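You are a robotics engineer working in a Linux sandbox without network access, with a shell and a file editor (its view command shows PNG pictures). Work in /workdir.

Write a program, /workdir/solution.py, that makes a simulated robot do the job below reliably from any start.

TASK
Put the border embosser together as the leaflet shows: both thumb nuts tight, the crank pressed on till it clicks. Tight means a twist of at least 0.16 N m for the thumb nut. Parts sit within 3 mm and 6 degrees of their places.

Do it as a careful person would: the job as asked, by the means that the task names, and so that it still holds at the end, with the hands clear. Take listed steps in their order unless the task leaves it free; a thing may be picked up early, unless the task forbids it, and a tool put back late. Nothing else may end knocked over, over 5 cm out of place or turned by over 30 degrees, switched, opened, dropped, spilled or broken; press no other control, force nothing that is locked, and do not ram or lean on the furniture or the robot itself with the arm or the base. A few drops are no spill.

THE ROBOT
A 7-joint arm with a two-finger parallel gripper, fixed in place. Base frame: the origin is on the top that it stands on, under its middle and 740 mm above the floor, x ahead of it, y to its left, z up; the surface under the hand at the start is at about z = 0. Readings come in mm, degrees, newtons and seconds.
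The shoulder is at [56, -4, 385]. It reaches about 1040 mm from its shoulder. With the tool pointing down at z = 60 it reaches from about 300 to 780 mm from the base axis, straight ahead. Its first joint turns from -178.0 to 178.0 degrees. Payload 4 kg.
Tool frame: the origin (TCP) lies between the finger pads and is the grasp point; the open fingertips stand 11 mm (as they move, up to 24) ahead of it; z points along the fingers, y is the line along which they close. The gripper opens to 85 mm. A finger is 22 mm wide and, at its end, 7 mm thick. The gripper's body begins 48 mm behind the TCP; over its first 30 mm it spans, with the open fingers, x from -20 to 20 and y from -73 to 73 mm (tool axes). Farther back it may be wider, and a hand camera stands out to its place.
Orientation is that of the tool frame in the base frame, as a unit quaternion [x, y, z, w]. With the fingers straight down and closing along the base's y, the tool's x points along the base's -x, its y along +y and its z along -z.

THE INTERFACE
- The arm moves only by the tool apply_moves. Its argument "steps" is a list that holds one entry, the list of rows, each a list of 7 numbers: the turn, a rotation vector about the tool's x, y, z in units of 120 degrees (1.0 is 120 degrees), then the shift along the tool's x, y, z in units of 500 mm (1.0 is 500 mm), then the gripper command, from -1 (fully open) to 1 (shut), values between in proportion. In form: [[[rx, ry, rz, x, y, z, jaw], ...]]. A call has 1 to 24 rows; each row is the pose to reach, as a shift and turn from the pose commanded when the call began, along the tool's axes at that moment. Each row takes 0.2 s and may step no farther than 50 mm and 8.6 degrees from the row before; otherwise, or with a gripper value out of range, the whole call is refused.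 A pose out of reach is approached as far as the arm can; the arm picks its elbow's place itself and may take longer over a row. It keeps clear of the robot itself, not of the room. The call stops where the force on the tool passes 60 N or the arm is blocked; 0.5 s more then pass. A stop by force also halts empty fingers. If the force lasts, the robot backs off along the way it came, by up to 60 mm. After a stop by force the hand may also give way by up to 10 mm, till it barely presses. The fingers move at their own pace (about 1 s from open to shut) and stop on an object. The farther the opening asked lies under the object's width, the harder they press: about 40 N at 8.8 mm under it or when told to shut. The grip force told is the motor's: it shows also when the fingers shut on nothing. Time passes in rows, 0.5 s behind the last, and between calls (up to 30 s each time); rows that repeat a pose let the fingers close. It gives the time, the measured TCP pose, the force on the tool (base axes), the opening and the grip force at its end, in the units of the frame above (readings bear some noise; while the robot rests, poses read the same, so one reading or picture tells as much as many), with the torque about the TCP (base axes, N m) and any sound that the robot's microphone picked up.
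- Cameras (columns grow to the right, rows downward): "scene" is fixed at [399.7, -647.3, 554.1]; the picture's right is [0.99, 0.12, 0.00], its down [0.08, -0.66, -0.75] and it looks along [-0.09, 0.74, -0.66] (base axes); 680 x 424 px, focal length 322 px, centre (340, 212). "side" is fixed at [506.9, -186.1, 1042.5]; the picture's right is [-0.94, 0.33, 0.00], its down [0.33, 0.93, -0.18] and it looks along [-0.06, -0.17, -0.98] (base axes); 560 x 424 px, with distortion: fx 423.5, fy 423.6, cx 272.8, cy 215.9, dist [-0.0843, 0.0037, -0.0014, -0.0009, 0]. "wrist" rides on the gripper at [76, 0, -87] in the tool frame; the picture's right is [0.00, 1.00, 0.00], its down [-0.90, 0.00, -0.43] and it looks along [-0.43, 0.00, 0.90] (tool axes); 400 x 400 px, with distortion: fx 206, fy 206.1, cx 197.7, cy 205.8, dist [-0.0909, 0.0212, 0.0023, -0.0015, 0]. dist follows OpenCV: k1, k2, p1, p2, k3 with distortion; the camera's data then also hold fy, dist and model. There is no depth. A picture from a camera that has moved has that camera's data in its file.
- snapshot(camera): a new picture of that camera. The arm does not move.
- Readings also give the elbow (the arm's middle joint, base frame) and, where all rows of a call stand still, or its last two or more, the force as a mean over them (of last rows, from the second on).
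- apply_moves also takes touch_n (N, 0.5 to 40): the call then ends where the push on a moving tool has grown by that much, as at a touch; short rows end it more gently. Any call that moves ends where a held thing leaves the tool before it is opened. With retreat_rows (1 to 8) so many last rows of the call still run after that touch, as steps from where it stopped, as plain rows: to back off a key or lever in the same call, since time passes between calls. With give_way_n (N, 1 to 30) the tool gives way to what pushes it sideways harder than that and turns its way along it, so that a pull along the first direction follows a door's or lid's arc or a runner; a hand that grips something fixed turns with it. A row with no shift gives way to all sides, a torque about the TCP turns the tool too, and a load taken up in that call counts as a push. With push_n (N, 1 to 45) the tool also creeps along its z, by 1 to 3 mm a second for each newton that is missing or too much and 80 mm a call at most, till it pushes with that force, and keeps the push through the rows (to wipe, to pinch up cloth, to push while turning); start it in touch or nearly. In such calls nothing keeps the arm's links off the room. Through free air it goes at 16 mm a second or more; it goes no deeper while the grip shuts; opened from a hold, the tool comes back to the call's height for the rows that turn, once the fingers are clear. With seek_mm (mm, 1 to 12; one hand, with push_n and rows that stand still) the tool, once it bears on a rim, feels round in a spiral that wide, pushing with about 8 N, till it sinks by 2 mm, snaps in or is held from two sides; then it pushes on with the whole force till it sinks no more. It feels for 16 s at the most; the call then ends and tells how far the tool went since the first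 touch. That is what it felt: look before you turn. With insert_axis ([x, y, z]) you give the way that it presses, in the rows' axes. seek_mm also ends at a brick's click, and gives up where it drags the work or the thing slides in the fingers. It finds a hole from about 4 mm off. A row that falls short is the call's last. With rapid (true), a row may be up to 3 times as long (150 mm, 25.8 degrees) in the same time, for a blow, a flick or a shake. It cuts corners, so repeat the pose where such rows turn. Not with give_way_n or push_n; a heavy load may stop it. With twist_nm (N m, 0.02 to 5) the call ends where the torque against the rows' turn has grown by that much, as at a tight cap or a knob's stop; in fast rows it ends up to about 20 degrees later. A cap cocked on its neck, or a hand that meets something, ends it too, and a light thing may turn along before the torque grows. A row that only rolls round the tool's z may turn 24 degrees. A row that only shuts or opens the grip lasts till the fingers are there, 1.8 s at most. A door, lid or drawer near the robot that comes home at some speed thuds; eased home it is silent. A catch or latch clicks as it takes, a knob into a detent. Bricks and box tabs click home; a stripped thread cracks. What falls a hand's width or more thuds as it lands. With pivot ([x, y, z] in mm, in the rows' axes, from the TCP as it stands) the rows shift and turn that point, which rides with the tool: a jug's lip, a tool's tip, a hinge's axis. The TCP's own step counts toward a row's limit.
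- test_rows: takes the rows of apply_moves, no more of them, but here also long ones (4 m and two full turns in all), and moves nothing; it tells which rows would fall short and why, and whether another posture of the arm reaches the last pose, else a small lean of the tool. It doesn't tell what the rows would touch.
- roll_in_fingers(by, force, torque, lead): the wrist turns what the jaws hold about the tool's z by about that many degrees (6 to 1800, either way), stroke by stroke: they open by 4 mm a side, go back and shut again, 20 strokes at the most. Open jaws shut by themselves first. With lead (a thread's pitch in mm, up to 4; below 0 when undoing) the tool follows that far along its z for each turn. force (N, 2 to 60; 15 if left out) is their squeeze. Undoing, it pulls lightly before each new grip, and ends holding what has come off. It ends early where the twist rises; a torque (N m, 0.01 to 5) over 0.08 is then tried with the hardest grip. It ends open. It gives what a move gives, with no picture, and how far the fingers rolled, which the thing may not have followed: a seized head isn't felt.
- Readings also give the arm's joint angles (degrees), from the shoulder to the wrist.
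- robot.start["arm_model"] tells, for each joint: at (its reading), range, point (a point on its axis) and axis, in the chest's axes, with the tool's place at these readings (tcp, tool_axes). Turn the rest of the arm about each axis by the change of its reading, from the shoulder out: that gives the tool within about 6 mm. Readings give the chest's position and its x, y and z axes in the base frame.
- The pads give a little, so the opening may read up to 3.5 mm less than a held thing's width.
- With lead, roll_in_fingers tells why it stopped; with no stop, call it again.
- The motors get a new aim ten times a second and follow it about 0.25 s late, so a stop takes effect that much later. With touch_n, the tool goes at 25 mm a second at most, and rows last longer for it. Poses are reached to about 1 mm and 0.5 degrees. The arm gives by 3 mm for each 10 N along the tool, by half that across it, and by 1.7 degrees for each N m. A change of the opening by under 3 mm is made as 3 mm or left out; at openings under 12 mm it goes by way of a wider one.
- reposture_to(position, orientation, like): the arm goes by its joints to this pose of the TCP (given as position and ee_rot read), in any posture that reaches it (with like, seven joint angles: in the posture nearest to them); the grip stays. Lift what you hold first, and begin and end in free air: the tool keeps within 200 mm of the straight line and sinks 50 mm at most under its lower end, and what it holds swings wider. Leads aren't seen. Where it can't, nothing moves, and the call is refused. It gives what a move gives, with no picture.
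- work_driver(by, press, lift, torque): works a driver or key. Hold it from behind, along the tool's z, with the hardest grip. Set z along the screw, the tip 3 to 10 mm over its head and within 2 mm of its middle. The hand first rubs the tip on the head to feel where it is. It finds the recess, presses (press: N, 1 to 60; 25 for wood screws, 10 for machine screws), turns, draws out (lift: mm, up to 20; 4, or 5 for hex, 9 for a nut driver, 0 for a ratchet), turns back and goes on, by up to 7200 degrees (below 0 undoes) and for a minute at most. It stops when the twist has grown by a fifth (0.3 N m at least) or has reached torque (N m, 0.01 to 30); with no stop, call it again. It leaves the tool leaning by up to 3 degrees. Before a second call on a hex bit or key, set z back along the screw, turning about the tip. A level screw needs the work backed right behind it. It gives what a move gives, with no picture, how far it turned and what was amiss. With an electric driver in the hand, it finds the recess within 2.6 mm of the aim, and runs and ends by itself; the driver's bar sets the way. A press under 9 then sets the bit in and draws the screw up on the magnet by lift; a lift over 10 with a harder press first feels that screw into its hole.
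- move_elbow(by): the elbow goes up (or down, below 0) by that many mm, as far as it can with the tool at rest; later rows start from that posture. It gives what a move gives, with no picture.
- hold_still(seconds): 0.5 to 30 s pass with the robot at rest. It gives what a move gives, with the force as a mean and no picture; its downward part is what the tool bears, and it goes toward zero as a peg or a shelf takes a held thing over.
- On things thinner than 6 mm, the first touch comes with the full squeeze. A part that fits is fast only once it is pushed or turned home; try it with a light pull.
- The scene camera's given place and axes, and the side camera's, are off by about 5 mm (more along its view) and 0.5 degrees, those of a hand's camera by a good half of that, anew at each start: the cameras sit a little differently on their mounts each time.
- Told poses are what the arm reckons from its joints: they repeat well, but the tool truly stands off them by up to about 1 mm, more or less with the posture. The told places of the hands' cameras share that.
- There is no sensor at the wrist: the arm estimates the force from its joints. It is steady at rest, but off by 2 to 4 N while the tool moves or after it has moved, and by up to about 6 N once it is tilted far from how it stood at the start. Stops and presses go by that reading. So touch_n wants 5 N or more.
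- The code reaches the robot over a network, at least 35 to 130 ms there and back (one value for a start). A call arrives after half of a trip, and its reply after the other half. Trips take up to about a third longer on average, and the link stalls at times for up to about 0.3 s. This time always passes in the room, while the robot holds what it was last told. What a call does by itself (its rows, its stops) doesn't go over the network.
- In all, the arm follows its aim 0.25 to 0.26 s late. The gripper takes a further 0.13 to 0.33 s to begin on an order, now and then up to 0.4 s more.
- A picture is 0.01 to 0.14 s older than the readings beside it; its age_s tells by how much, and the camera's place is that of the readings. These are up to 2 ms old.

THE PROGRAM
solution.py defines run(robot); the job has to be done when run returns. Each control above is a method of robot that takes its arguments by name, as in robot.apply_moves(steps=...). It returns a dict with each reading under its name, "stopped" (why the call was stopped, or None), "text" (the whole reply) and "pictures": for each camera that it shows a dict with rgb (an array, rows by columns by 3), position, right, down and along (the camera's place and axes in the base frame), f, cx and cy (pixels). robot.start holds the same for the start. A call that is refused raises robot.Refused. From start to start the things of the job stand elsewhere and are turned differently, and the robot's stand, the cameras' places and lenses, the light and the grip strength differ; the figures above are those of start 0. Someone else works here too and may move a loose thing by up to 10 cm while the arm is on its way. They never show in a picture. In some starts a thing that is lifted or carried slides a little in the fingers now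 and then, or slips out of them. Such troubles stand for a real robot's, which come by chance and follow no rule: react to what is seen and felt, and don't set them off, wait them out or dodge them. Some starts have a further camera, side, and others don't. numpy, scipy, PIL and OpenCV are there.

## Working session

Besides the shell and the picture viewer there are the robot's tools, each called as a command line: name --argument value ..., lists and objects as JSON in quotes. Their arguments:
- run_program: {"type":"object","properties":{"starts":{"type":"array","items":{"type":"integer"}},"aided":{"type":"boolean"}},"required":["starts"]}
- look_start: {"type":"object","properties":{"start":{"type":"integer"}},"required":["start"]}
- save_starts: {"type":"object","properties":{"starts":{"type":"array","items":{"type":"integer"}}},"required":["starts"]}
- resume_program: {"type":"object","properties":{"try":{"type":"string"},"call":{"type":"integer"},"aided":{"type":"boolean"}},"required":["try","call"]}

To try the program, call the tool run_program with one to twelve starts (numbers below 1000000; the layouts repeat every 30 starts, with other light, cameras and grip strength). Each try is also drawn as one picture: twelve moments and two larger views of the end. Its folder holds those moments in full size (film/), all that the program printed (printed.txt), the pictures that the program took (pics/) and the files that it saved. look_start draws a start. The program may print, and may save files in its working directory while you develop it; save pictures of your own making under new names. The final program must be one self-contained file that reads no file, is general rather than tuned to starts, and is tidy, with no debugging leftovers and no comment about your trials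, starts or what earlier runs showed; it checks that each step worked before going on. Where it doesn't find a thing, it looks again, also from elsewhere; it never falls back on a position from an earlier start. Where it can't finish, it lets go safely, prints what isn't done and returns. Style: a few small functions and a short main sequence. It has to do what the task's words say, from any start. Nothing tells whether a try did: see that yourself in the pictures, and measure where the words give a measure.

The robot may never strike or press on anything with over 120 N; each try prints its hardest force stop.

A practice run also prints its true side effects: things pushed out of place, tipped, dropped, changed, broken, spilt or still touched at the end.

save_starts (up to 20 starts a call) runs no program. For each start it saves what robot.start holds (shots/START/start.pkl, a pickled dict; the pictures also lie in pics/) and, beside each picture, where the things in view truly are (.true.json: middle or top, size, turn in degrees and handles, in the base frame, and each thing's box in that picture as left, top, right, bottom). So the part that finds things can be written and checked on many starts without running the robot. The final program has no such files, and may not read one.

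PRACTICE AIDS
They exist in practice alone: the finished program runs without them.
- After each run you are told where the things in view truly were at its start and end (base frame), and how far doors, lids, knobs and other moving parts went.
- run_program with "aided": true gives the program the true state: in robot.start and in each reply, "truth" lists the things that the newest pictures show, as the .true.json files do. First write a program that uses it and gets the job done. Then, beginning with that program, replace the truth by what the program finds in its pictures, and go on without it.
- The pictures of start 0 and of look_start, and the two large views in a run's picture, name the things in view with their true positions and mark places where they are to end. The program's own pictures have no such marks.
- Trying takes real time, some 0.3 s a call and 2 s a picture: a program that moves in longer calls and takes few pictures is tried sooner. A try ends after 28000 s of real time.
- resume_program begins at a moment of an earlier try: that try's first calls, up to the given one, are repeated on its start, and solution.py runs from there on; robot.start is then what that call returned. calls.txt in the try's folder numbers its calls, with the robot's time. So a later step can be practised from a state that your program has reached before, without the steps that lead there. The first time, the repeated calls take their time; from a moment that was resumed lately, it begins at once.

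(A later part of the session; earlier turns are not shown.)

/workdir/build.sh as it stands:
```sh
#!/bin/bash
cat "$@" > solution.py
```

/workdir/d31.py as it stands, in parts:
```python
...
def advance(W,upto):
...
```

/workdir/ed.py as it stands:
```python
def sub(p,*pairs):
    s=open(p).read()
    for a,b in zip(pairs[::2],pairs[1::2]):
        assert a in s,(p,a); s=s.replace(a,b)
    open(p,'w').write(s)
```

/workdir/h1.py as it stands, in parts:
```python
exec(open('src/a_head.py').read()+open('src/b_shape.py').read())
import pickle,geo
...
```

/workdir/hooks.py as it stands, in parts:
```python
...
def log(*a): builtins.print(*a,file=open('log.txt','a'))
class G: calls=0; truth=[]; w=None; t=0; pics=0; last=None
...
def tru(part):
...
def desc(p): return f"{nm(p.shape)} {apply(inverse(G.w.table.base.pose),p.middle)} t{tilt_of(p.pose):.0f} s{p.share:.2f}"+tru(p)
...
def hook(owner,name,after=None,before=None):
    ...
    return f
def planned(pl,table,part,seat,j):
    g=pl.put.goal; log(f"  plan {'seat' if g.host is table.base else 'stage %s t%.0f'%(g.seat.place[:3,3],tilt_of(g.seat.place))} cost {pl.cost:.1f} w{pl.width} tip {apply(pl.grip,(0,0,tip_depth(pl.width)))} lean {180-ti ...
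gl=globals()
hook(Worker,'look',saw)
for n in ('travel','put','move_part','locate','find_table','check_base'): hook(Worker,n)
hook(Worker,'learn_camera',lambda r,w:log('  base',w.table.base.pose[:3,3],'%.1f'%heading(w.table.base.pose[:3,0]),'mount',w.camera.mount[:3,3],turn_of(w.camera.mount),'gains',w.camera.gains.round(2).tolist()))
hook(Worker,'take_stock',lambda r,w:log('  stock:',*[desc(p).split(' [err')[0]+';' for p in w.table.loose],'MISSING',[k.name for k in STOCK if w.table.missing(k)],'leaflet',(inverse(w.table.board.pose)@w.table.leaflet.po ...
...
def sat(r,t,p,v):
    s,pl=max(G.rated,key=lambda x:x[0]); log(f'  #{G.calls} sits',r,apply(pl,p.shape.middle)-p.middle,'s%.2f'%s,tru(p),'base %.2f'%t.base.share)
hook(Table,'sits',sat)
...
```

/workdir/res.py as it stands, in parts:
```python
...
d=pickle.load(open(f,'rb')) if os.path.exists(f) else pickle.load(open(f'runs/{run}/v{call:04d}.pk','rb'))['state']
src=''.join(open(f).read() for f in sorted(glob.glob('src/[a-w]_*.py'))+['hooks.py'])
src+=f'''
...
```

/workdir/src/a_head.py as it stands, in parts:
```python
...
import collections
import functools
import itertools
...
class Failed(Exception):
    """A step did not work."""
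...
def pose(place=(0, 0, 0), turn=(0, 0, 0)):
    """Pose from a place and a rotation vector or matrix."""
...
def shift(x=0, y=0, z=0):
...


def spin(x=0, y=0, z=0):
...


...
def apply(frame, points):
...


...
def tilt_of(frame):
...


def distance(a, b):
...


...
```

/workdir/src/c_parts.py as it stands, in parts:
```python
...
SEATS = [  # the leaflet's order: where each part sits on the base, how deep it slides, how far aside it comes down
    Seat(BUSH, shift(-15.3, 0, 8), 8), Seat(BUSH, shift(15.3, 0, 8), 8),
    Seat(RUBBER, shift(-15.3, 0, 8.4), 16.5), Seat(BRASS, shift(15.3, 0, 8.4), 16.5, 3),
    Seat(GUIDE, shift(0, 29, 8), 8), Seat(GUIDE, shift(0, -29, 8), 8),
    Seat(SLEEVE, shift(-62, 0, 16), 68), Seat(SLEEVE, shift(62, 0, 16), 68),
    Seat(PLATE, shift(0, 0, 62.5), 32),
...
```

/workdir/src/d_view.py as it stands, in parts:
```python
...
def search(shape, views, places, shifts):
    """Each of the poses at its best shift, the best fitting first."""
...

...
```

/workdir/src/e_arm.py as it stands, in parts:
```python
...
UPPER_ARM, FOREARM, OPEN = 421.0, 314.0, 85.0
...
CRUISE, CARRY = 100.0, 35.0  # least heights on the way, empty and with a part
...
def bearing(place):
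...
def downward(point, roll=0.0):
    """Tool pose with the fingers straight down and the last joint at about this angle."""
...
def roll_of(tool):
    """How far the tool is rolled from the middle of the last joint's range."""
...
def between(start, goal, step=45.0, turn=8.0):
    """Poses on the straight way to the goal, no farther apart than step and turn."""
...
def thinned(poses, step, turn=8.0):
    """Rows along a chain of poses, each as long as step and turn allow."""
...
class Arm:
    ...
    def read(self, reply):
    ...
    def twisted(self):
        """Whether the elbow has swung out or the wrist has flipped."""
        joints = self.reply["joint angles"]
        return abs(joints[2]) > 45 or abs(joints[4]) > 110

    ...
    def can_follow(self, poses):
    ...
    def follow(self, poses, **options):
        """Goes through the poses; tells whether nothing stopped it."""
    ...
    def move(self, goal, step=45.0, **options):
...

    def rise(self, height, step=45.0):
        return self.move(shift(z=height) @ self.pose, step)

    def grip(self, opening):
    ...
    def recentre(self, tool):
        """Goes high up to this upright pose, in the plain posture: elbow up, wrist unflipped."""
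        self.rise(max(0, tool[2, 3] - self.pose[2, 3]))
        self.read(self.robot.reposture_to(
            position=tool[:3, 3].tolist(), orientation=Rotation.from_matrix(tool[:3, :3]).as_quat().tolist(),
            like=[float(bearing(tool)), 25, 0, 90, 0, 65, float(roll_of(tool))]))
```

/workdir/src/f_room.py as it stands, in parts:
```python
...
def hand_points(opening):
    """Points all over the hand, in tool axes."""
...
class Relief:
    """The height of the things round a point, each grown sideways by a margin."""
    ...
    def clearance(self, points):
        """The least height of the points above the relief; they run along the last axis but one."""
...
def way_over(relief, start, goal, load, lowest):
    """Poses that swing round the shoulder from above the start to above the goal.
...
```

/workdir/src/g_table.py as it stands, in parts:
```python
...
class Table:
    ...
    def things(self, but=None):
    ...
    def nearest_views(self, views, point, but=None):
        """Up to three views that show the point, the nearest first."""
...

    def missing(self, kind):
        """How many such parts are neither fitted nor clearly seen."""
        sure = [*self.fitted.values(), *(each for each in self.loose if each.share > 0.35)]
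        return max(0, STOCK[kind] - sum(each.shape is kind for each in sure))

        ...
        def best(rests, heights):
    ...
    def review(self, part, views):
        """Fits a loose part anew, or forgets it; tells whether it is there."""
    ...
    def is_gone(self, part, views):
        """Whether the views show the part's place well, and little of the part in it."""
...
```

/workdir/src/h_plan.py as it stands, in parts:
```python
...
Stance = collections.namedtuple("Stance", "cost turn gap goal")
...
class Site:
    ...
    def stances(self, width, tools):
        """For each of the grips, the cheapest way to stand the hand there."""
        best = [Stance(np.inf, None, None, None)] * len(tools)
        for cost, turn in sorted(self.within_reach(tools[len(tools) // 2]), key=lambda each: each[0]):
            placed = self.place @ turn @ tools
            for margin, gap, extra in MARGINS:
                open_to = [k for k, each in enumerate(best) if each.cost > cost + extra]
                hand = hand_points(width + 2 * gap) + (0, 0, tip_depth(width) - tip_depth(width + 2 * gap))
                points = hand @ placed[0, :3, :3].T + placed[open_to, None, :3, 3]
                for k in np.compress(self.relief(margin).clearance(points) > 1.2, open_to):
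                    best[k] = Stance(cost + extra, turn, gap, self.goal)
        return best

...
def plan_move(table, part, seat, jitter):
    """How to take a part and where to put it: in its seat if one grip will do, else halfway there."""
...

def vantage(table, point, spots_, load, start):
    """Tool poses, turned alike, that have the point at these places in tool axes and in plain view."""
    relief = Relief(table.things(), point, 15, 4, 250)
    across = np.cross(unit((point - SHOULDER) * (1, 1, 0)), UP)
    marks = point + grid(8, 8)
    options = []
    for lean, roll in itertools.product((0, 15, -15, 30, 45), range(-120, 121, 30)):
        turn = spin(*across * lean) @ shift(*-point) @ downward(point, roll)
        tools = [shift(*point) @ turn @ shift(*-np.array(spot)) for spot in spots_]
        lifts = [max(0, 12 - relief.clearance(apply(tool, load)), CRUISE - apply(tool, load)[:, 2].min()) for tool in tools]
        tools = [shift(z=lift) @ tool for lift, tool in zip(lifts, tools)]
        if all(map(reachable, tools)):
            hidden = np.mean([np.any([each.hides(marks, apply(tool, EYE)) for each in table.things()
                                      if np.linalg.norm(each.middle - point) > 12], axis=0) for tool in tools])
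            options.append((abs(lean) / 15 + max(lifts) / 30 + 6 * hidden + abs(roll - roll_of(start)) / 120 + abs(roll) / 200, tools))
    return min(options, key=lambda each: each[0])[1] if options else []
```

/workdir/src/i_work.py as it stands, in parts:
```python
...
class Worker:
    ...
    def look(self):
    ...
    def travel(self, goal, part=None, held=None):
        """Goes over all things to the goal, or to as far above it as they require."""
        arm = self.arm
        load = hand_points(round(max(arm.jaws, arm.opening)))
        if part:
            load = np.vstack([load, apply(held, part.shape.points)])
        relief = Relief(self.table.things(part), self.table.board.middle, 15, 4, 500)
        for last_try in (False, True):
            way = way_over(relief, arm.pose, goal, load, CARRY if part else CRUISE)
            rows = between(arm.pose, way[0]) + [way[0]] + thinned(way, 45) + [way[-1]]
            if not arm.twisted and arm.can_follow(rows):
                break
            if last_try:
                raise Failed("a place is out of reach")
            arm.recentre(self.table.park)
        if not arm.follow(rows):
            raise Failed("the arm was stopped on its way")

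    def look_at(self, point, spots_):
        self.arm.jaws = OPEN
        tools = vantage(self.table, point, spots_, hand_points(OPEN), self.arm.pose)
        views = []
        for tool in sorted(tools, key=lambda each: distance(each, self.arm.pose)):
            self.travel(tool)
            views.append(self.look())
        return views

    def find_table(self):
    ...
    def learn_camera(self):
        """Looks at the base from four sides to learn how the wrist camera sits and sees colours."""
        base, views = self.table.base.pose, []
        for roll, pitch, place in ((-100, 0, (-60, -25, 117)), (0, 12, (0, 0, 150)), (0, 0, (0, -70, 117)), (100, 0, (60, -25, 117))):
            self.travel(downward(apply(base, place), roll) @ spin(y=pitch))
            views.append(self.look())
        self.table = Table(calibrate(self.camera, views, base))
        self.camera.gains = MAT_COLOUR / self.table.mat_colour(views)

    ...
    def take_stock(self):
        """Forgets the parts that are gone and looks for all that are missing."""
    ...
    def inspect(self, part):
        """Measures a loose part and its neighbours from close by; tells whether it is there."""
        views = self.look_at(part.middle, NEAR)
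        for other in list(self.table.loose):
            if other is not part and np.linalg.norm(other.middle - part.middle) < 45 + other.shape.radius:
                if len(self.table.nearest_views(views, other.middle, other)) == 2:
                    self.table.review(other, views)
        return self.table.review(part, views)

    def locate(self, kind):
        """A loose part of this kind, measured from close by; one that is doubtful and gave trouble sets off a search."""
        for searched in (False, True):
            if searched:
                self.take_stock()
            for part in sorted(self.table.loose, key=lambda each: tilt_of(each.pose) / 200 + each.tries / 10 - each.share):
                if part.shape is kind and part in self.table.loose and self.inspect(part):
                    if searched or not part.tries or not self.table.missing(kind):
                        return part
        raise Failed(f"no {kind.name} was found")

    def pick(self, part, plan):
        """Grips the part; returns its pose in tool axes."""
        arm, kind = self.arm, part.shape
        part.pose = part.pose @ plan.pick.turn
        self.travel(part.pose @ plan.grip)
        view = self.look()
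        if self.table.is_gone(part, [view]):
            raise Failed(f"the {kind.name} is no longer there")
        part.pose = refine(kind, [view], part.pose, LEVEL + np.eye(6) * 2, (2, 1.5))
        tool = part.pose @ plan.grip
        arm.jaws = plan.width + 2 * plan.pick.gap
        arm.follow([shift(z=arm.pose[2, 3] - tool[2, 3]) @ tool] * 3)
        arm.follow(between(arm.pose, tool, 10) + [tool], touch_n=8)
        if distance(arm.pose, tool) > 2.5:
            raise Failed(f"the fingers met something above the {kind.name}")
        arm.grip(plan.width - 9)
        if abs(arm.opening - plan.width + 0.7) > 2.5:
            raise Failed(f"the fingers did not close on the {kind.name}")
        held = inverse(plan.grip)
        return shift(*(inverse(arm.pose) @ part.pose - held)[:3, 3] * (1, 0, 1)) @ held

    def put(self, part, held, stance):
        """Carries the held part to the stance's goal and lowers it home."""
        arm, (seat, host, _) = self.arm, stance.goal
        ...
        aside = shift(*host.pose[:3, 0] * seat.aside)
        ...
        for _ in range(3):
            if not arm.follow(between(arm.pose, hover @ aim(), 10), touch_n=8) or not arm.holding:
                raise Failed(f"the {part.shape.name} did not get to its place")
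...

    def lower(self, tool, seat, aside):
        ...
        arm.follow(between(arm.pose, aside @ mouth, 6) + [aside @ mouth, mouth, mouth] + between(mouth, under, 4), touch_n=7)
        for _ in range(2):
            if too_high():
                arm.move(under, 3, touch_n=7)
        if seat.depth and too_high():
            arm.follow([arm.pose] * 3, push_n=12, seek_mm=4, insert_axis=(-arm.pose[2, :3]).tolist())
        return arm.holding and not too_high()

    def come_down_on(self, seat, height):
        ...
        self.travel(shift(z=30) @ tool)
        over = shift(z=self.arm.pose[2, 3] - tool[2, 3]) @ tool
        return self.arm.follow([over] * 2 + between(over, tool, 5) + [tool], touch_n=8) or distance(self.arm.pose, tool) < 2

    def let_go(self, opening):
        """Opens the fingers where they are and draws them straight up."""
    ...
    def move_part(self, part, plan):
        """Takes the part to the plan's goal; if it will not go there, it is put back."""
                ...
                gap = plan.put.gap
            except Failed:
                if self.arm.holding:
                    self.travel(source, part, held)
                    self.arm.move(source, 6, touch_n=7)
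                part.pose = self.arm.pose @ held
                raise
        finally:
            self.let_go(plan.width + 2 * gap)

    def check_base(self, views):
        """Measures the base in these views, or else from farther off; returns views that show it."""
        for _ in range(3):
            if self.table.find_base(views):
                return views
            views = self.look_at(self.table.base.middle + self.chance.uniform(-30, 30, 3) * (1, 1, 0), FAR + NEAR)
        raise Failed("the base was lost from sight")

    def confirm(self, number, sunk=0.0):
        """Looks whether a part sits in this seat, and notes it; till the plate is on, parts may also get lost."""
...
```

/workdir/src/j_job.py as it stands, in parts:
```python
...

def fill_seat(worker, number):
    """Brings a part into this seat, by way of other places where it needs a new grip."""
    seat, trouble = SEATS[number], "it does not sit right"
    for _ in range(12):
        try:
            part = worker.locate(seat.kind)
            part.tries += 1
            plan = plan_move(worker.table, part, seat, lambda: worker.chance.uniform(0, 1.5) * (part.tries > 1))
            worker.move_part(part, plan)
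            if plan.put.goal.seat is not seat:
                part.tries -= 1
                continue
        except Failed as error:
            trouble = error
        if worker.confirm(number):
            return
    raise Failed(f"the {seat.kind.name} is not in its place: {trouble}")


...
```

```bash
cd /workdir && python3 - <<'E'
from ed import sub
sub('src/h_plan.py',
'''                points = hand @ placed[0, :3, :3].T + placed[open_to, None, :3, 3]
                for k in np.compress(self.relief(margin).clearance(points) > 1.2, open_to):
                    best[k] = Stance(cost + extra, turn, gap, self.goal)''',
'''                for some in (hand[::29], hand):
                    points = some @ placed[0, :3, :3].T + placed[open_to, None, :3, 3]
                    open_to = list(itertools.compress(open_to, self.relief(margin).clearance(points) > 1.2))
                for k in open_to:
                    best[k] = Stance(cost + extra, turn, gap, self.goal)''',
'''def vantage(table, point, spots_, load, start):
    """Tool poses, turned alike, that have the point at these places in tool axes and in plain view."""
    relief = Relief(table.things(), point, 15, 4, 250)''','''def vantages(table, point, spots_, start):
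    """Sets of tool poses that have the point at these places in tool axes; the plainest view comes first."""
    relief, load = Relief(table.things(), point, 15, 4, 250), hand_points(OPEN)''',
'''    options = []
    for lean, roll''','''    options = collections.defaultdict(list)
    for lean, roll''',
'''            options.append((abs(lean) / 15 + max(lifts) / 30 + 6 * hidden + abs(roll - roll_of(start)) / 120 + abs(roll) / 200, tools))
    return min(options, key=lambda each: each[0])[1] if options else []''',
'''            cost = abs(lean) / 15 + max(lifts) / 30 + 6 * hidden + abs(roll - roll_of(start)) / 120 + abs(roll) / 200
            options[lean].append((cost, roll, lean, tools))
    return [option[-1] for option in sorted(map(min, options.values()))]''')
sub('src/e_arm.py',
'''        return abs(joints[2]) > 45 or abs(joints[4]) > 110''','''        return abs(joints[2]) > 60 or abs(joints[4]) > 110''',
'''    def rise(self, height, step=45.0):''','''    def feel(self, poses, touch=8):
        """Goes through the poses unless it touches something twice; tells whether it got to the last."""
        if not self.follow(poses + poses[-1:], touch_n=touch) and "left" not in self.reply["stopped"]:
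            nearest = np.argmin([distance(self.pose, each) for each in poses[:-1] or poses])
            self.follow(poses[nearest + 1:] + poses[-1:], touch_n=touch)
        return distance(self.pose, poses[-1]) < 2.5

    def rise(self, height, step=45.0):''',
'''        self.read(self.robot.reposture_to(
            position=tool[:3, 3].tolist(), orientation=Rotation.from_matrix(tool[:3, :3]).as_quat().tolist(),
            like=[float(bearing(tool)), 25, 0, 90, 0, 65, float(roll_of(tool))]))''',
'''        for _ in range(2):
            try:
                return self.read(self.robot.reposture_to(
                    position=tool[:3, 3].tolist(), orientation=Rotation.from_matrix(tool[:3, :3]).as_quat().tolist(),
                    like=[float(bearing(tool)), 25, 0, 90, 0, 65, float(roll_of(tool))]))
            except self.robot.Refused:
                self.move(tool)''')
sub('src/e_arm.py','''    def feel(self, poses, touch=8):
        """Goes through the poses unless it touches something twice; tells whether it got to the last."""
        if not self.follow(poses + poses[-1:], touch_n=touch) and "left" not in self.reply["stopped"]:
            nearest = np.argmin([distance(self.pose, each) for each in poses[:-1] or poses])
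            self.follow(poses[nearest + 1:] + poses[-1:], touch_n=touch)
        return distance(self.pose, poses[-1]) < 2.5
''','''    def feel(self, goal, step):
        """Moves gently to the goal, unless it meets something twice; tells whether it got there."""
        for _ in range(2):
            self.follow(between(self.pose, goal, step) + [goal], touch_n=8)
            if distance(self.pose, goal) < 2:
                return True
        return False
''')
sub('src/i_work.py',
'''        for last_try in (False, True):
            way = way_over(relief, arm.pose, goal, load, CARRY if part else CRUISE)
            rows = between(arm.pose, way[0]) + [way[0]] + thinned(way, 45) + [way[-1]]
            if not arm.twisted and arm.can_follow(rows):
                break''','''        for last_try in (bool(part), True):
            way = way_over(relief, arm.pose, goal, load, CARRY if part else CRUISE)
            step = 25 if part else 45
            rows = between(arm.pose, way[0], step) + [way[0]] + thinned(way, step) + [way[-1]]
            if (last_try or not arm.twisted) and arm.can_follow(rows):
                break''',
'''    def look_at(self, point, spots_):
        self.arm.jaws = OPEN
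        tools = vantage(self.table, point, spots_, hand_points(OPEN), self.arm.pose)
        views = []
        for tool in sorted(tools, key=lambda each: distance(each, self.arm.pose)):
            self.travel(tool)
            views.append(self.look())
        return views
''','''    def look_from(self, tool):
        self.travel(tool)
        return self.look()

    def look_at(self, point, spots_):
        """Pictures of the point, from the best vantage that the arm reaches."""
        self.arm.jaws = OPEN
        for tools in vantages(self.table, point, spots_, self.arm.pose):
            with contextlib.suppress(Failed):
                return [self.look_from(tool) for tool in sorted(tools, key=lambda each: distance(each, self.arm.pose))]
        return [self.look()]
''',
'''        base, views = self.table.base.pose, []
        for roll, pitch, place in ((-100, 0, (-60, -25, 117)), (0, 12, (0, 0, 150)), (0, 0, (0, -70, 117)), (100, 0, (60, -25, 117))):
            self.travel(downward(apply(base, place), roll) @ spin(y=pitch))
            views.append(self.look())
''','''        base = self.table.base.pose
        stands = ((-60, -25, 117), -100, 0), ((0, 0, 150), 0, 12), ((0, -70, 117), 0, 0), ((60, -25, 117), 100, 0)
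        views = [self.look_from(downward(apply(base, place), roll) @ spin(y=pitch)) for place, roll, pitch in stands]
''',
'''        """A loose part of this kind, measured from close by; one that is doubtful and gave trouble sets off a search."""
        for searched in (False, True):
            if searched:
                self.take_stock()
            for part in sorted(self.table.loose, key=lambda each: tilt_of(each.pose) / 200 + each.tries / 10 - each.share):
                if part.shape is kind and part in self.table.loose and self.inspect(part):
                    if searched or not part.tries or not self.table.missing(kind):
                        return part
''','''        """A loose part of this kind, measured from close by; where one is missing, it is searched for first."""
        for _ in range(3):
            if self.table.missing(kind):
                self.take_stock()
            parts = [each for each in self.table.loose if each.shape is kind]
            part = min(parts, key=lambda each: tilt_of(each.pose) / 200 + each.tries / 5 - each.share, default=None)
            if part and self.inspect(part):
                return part
''',
'''        self.travel(part.pose @ plan.grip)
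        view = self.look()
        if self.table.is_gone(part, [view]):
            raise''','''        view = self.look_from(part.pose @ plan.grip)
        if self.table.is_gone(part, [view]):
            self.table.loose.remove(part)
            raise''',
'''        arm.follow(between(arm.pose, tool, 10) + [tool], touch_n=8)
        if distance(arm.pose, tool) > 2.5:
''','''        if not arm.feel(tool, 10):
''',
'''            if not arm.follow(between(arm.pose, hover @ aim(), 10), touch_n=8) or not arm.holding:''',
'''            if not (arm.holding and arm.feel(hover @ aim(), 10) and arm.holding):''',
'''        over = shift(z=self.arm.pose[2, 3] - tool[2, 3]) @ tool
        return self.arm.follow([over] * 2 + between(over, tool, 5) + [tool], touch_n=8) or distance(self.arm.pose, tool) < 2
''','''        self.arm.follow([shift(z=self.arm.pose[2, 3] - tool[2, 3]) @ tool] * 2)
        return self.arm.feel(tool, 5)
''',
'''            except Failed:
                if self.arm.holding:
                    self.travel(source, part, held)
                    self.arm.move(source, 6, touch_n=7)
                part.pose = self.arm.pose @ held
                raise
        finally:
            self.let_go(plan.width + 2 * gap)
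''','''            except Failed:
                self.put_back(part, held, source)
                raise
        finally:
            self.let_go(plan.width + 2 * gap)

    def put_back(self, part, held, tool):
        """Lowers the part where it was taken; one that has left the fingers counts as missing."""
        arm = self.arm
        if arm.holding:
            with contextlib.suppress(Failed):
                self.travel(tool, part, held)
        if arm.holding:
            arm.feel(shift(z=tool[2, 3] - arm.pose[2, 3]) @ arm.pose, 6)
        part.pose = arm.pose @ held
        if not arm.holding:
            self.table.loose.remove(part)
''')
sub('src/a_head.py','import functools','import contextlib\nimport functools')
sub('src/j_job.py','''def fill_seat(worker, number):
    """Brings a part into this seat, by way of other places where it needs a new grip."""
    seat, trouble = SEATS[number], "it does not sit right"
    for _ in range(12):
        try:
            part = worker.locate(seat.kind)
            part.tries += 1
            plan = plan_move(worker.table, part, seat, lambda: worker.chance.uniform(0, 1.5) * (part.tries > 1))
            worker.move_part(part, plan)
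            if plan.put.goal.seat is not seat:
                part.tries -= 1
                continue
        except Failed as error:
            trouble = error
        if worker.confirm(number):
            return
''','''def advance(worker, seat):
    """Moves a part to the seat or halfway there, or moves what lies in its way; tells whether one got to the seat."""
    part = worker.locate(seat.kind)
    part.tries += 1
    for each in (part, *worker.table.next_to(part)):
        plan = plan_move(worker.table, each, seat if each is part else None,
                         lambda: worker.chance.uniform(0, 1.5) * (part.tries > 1))
        if plan:
            worker.move_part(each, plan)
            part.tries -= plan.put.goal.seat is not seat and tilt_of(part.pose) < 20
            return plan.put.goal.seat is seat
    raise Failed(f"there is no way to take the {seat.kind.name}")


def fill_seat(worker, number):
    """Brings a part into this seat and looks whether it sits there."""
    seat, trouble = SEATS[number], "it does not sit right"
    for attempt in range(16):
        try:
            if attempt % 5 == 4:
                worker.take_stock()
            if not advance(worker, seat):
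                continue
        except Failed as error:
            trouble = error
        if worker.confirm(number):
            return
''')
sub('src/g_table.py','''    def missing(self, kind):''','''    def next_to(self, part):
        """The loose parts that lie within a finger's reach of this one, the nearest first."""
        tree = cKDTree(apply(part.pose, part.shape.points)[:, :2])
        gaps = {each: tree.query(apply(each.pose, each.shape.points)[:, :2])[0].min() for each in self.loose if each is not part}
        return sorted((each for each in gaps if gaps[each] < 25), key=gaps.get)

    def missing(self, kind):''')
sub('src/i_work.py','''        for other in list(self.table.loose):
            if other is not part and np.linalg.norm(other.middle - part.middle) < 45 + other.shape.radius:
                if len(self.table.nearest_views(views, other.middle, other)) == 2:
                    self.table.review(other, views)
''','''        for other in self.table.next_to(part):
            if len(self.table.nearest_views(views, other.middle, other)) == 2:
                self.table.review(other, views)
''')
sub('hooks.py','def planned(pl,table,part,seat,j):\n','def planned(pl,table,part,seat,j):\n    if not pl: return log("  NO PLAN",desc(part))\n',
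"s,pl=max(G.rated,key=lambda x:x[0]); log(f'  #{G.calls} sits',r,apply(pl,p.shape.middle)-p.middle,'s%.2f'%s,tru(p),","s,pl=G.rated[0]; log(f'  #{G.calls} sits',r,apply(pl,p.shape.middle)-p.middle,'s%.2f'%s,'raised %.2f'%G.rated[1][0],tru(p),",
"'locate','find_table','check_base'): hook(Worker,n)","'locate','find_table','check_base'): hook(Worker,n)\nhook(gl,'advance')")
E
grep -n "vantage\b" src/*.py hooks.py; export OMP_NUM_THREADS=1; (python3 d34.py 1 240 > v/o1.txt 2>&1 & python3 d34.py 2 240 > v/o2.txt 2>&1; wait); cat v/o1.txt v/o2.txt | wc -l; cat v/o1.txt v/o2.txt | grep -E "NONE|LOOP|Error" | grep -v PLATE | cut -c1-170;  cat v/o1.txt v/o2.txt | awk '{print $3, $NF}' | sort | awk '{a[$1]=a[$1]" "$2} END{for(k in a) print k,a[k]}'; grep -h -E "BUSH|NUT" v/o1.txt | head -20
```

```text
src/i_work.py:42:        """Pictures of the point, from the best vantage that the arm reaches."""
104
15 0 BUSH [ 25. 154.] z0 t90 gap 7 LEAFLET  NONE 8s
27 5 GUIDE [397. 138.] z0 t90 gap 164 LEAFLET  NONE 9s
14 9 BUSH [103. 162.] z0 t60 gap 0 LEAFLET  NONE 8s
19 13 CRANK [ -35. -213.] z0 t90 gap 44 BLOCKS  NONE 5s
NUT  0s 0s 0s 1s 7s 7s 7s 7s 7s 7s 8s 8s 8s 8s 8s 8s 8s
PLATE  0s 0s 0s 0s 0s 1s 1s 1s
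CRANK  1s 1s 5s 5s 6s 9s
RUBBER  0s 1s 1s 7s
BUSH  0s 0s 0s 0s 0s 10s 10s 10s 11s 12s 15s 15s 16s 16s 16s 16s 16s 1s 1s 1s 1s 1s 1s 1s 1s 20s 2s 2s 2s 2s 2s 2s 8s 8s 8s
SLEEVE  0s 0s 0s 0s 12s 1s 1s 2s 2s 2s
BRASS  0s 1s 1s 1s 1s 1s 8s
GUIDE  0s 0s 0s 0s 0s 11s 1s 1s 1s 6s 7s 7s 8s 8s 8s 8s 9s
2 10 BUSH [266. 132.] z0 t60 gap 28 ROBOT  U26/63 w22 g4.5; D0/0 w22; 2s
12 0 BUSH [  98. -225.] z0 t0 gap 19 NUT  D0/0 w22; 0s
14 9 BUSH [  33. -233.] z0 t180 gap 50 BLOCKS  L54/26 w22; U34/56 w22; D0/0 w22; 20s
15 10 BUSH [171. 127.] z0 t60 gap 12 LEAFLET  U21/42 w22 g4.5; D0/0 w22; 1s
11 0 BUSH [ -18. -217.] z0 t60 gap 25 BUSH  U39/21 w22; D0/0 w22; 2s
13 2 RUBBER [ -63. -213.] z0 t0 gap 1 BUSH  D0/0 w30; 0s
11 9 BUSH [-72. 132.] z0 t60 gap 19 LEAFLET  U39/21 w22 g4.5; D0/0 w22; 1s
18 11 NUT [119. 135.] z0 t90 gap 20 LEAFLET  L16/6 w28; U41/49 w28; D0/0 w28; 8s
20 0 BUSH [ 19. 127.] z0 t0 gap 12 RUBBER  D0/0 w22; 1s
21 9 BUSH [ -86. -227.] z0 t60 gap 84 CRANK  D60/0 w22 g4.5; 0s
8 0 BUSH [-155.  135.] z0 t0 gap 22 LEAFLET  D0/0 w22; 0s
15 0 BUSH [ 25. 154.] z0 t90 gap 7 LEAFLET  NONE 8s
29 12 NUT [ -56. -231.] z0 t0 gap 81 BLOCKS  D0/0 w28; 0s
9 10 BUSH [ 231. -214.] z0 t0 gap 41 NUT  D0/0 w22; 0s
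27 11 NUT [ 115. -219.] z0 t180 gap 87 BLOCKS  L54/26 w28; U62/28 w28; D0/0 w28; 7s
13 1 BUSH [-87. 119.] z0 t180 gap 19 BRASS  L40/40 w14.5 G2.5; U34/56 w22; D0/0 w22; 15s
24 10 BUSH [ -54. -219.] z0 t180 gap 75 BLOCKS  L61/19 w14.5; U34/56 w22; D0/0 w22; 16s
27 12 NUT [-169.  139.] z0 t180 gap 18 LEAFLET  L47/33 w28; U41/49 w28; D0/0 w28; 7s
28 11 NUT [-274.  159.] z0 t0 gap 12 LEAFLET  D14/14 w28; 0s
21 12 NUT [124. 141.] z0 t90 gap 15 LEAFLET  L25/20 w28; U41/49 w28; D0/0 w28; 8s
```

```bash
cd /workdir && python3 - <<'E'
from ed import sub
sub('src/j_job.py','def advance(worker, seat):','def advance(worker, seat, jitter):',
'''        plan = plan_move(worker.table, each, seat if each is part else None,
                         lambda: worker.chance.uniform(0, 1.5) * (part.tries > 1))
''','''        plan = plan_move(worker.table, each, seat if each is part else None, jitter)
''',
'''            part.tries -= plan.put.goal.seat is not seat and tilt_of(part.pose) < 20
''','''            part.tries -= plan.put.goal.seat is not seat
''',
'''if not advance(worker, seat):''','''if not advance(worker, seat, lambda: worker.chance.uniform(0, min(2, 0.4 * attempt))):''',
'"""Brings a part into this seat and looks whether it sits there."""','"""Brings a part into this seat and looks whether it sits there; each attempt varies the grip more."""')
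E
grep -n "fill_seat 13" runs/026_start*/log.txt
```

```text
runs/026_start62/log.txt:122:#544 t1131 cpu93 == fill_seat 13
runs/026_start72/log.txt:127:#581 t1213 cpu98 == fill_seat 13
runs/026_start73/log.txt:167:#802 t1415 cpu136 == fill_seat 13
runs/026_start74/log.txt:134:#622 t1224 cpu97 == fill_seat 13
runs/026_start76/log.txt:120:#547 t1133 cpu93 == fill_seat 13
runs/026_start77/log.txt:163:#776 t1414 cpu131 == fill_seat 13
runs/026_start79/log.txt:182:#816 t1556 cpu133 == fill_seat 13
runs/026_start83/log.txt:124:#551 t1123 cpu95 == fill_seat 13
```

```bash
cd /workdir && ./build.sh src/[a-w]_*.py hooks.py && python3 -m pyflakes solution.py 2>/dev/null | head; python3 -c "import solution"
```

```text
(no output)
```

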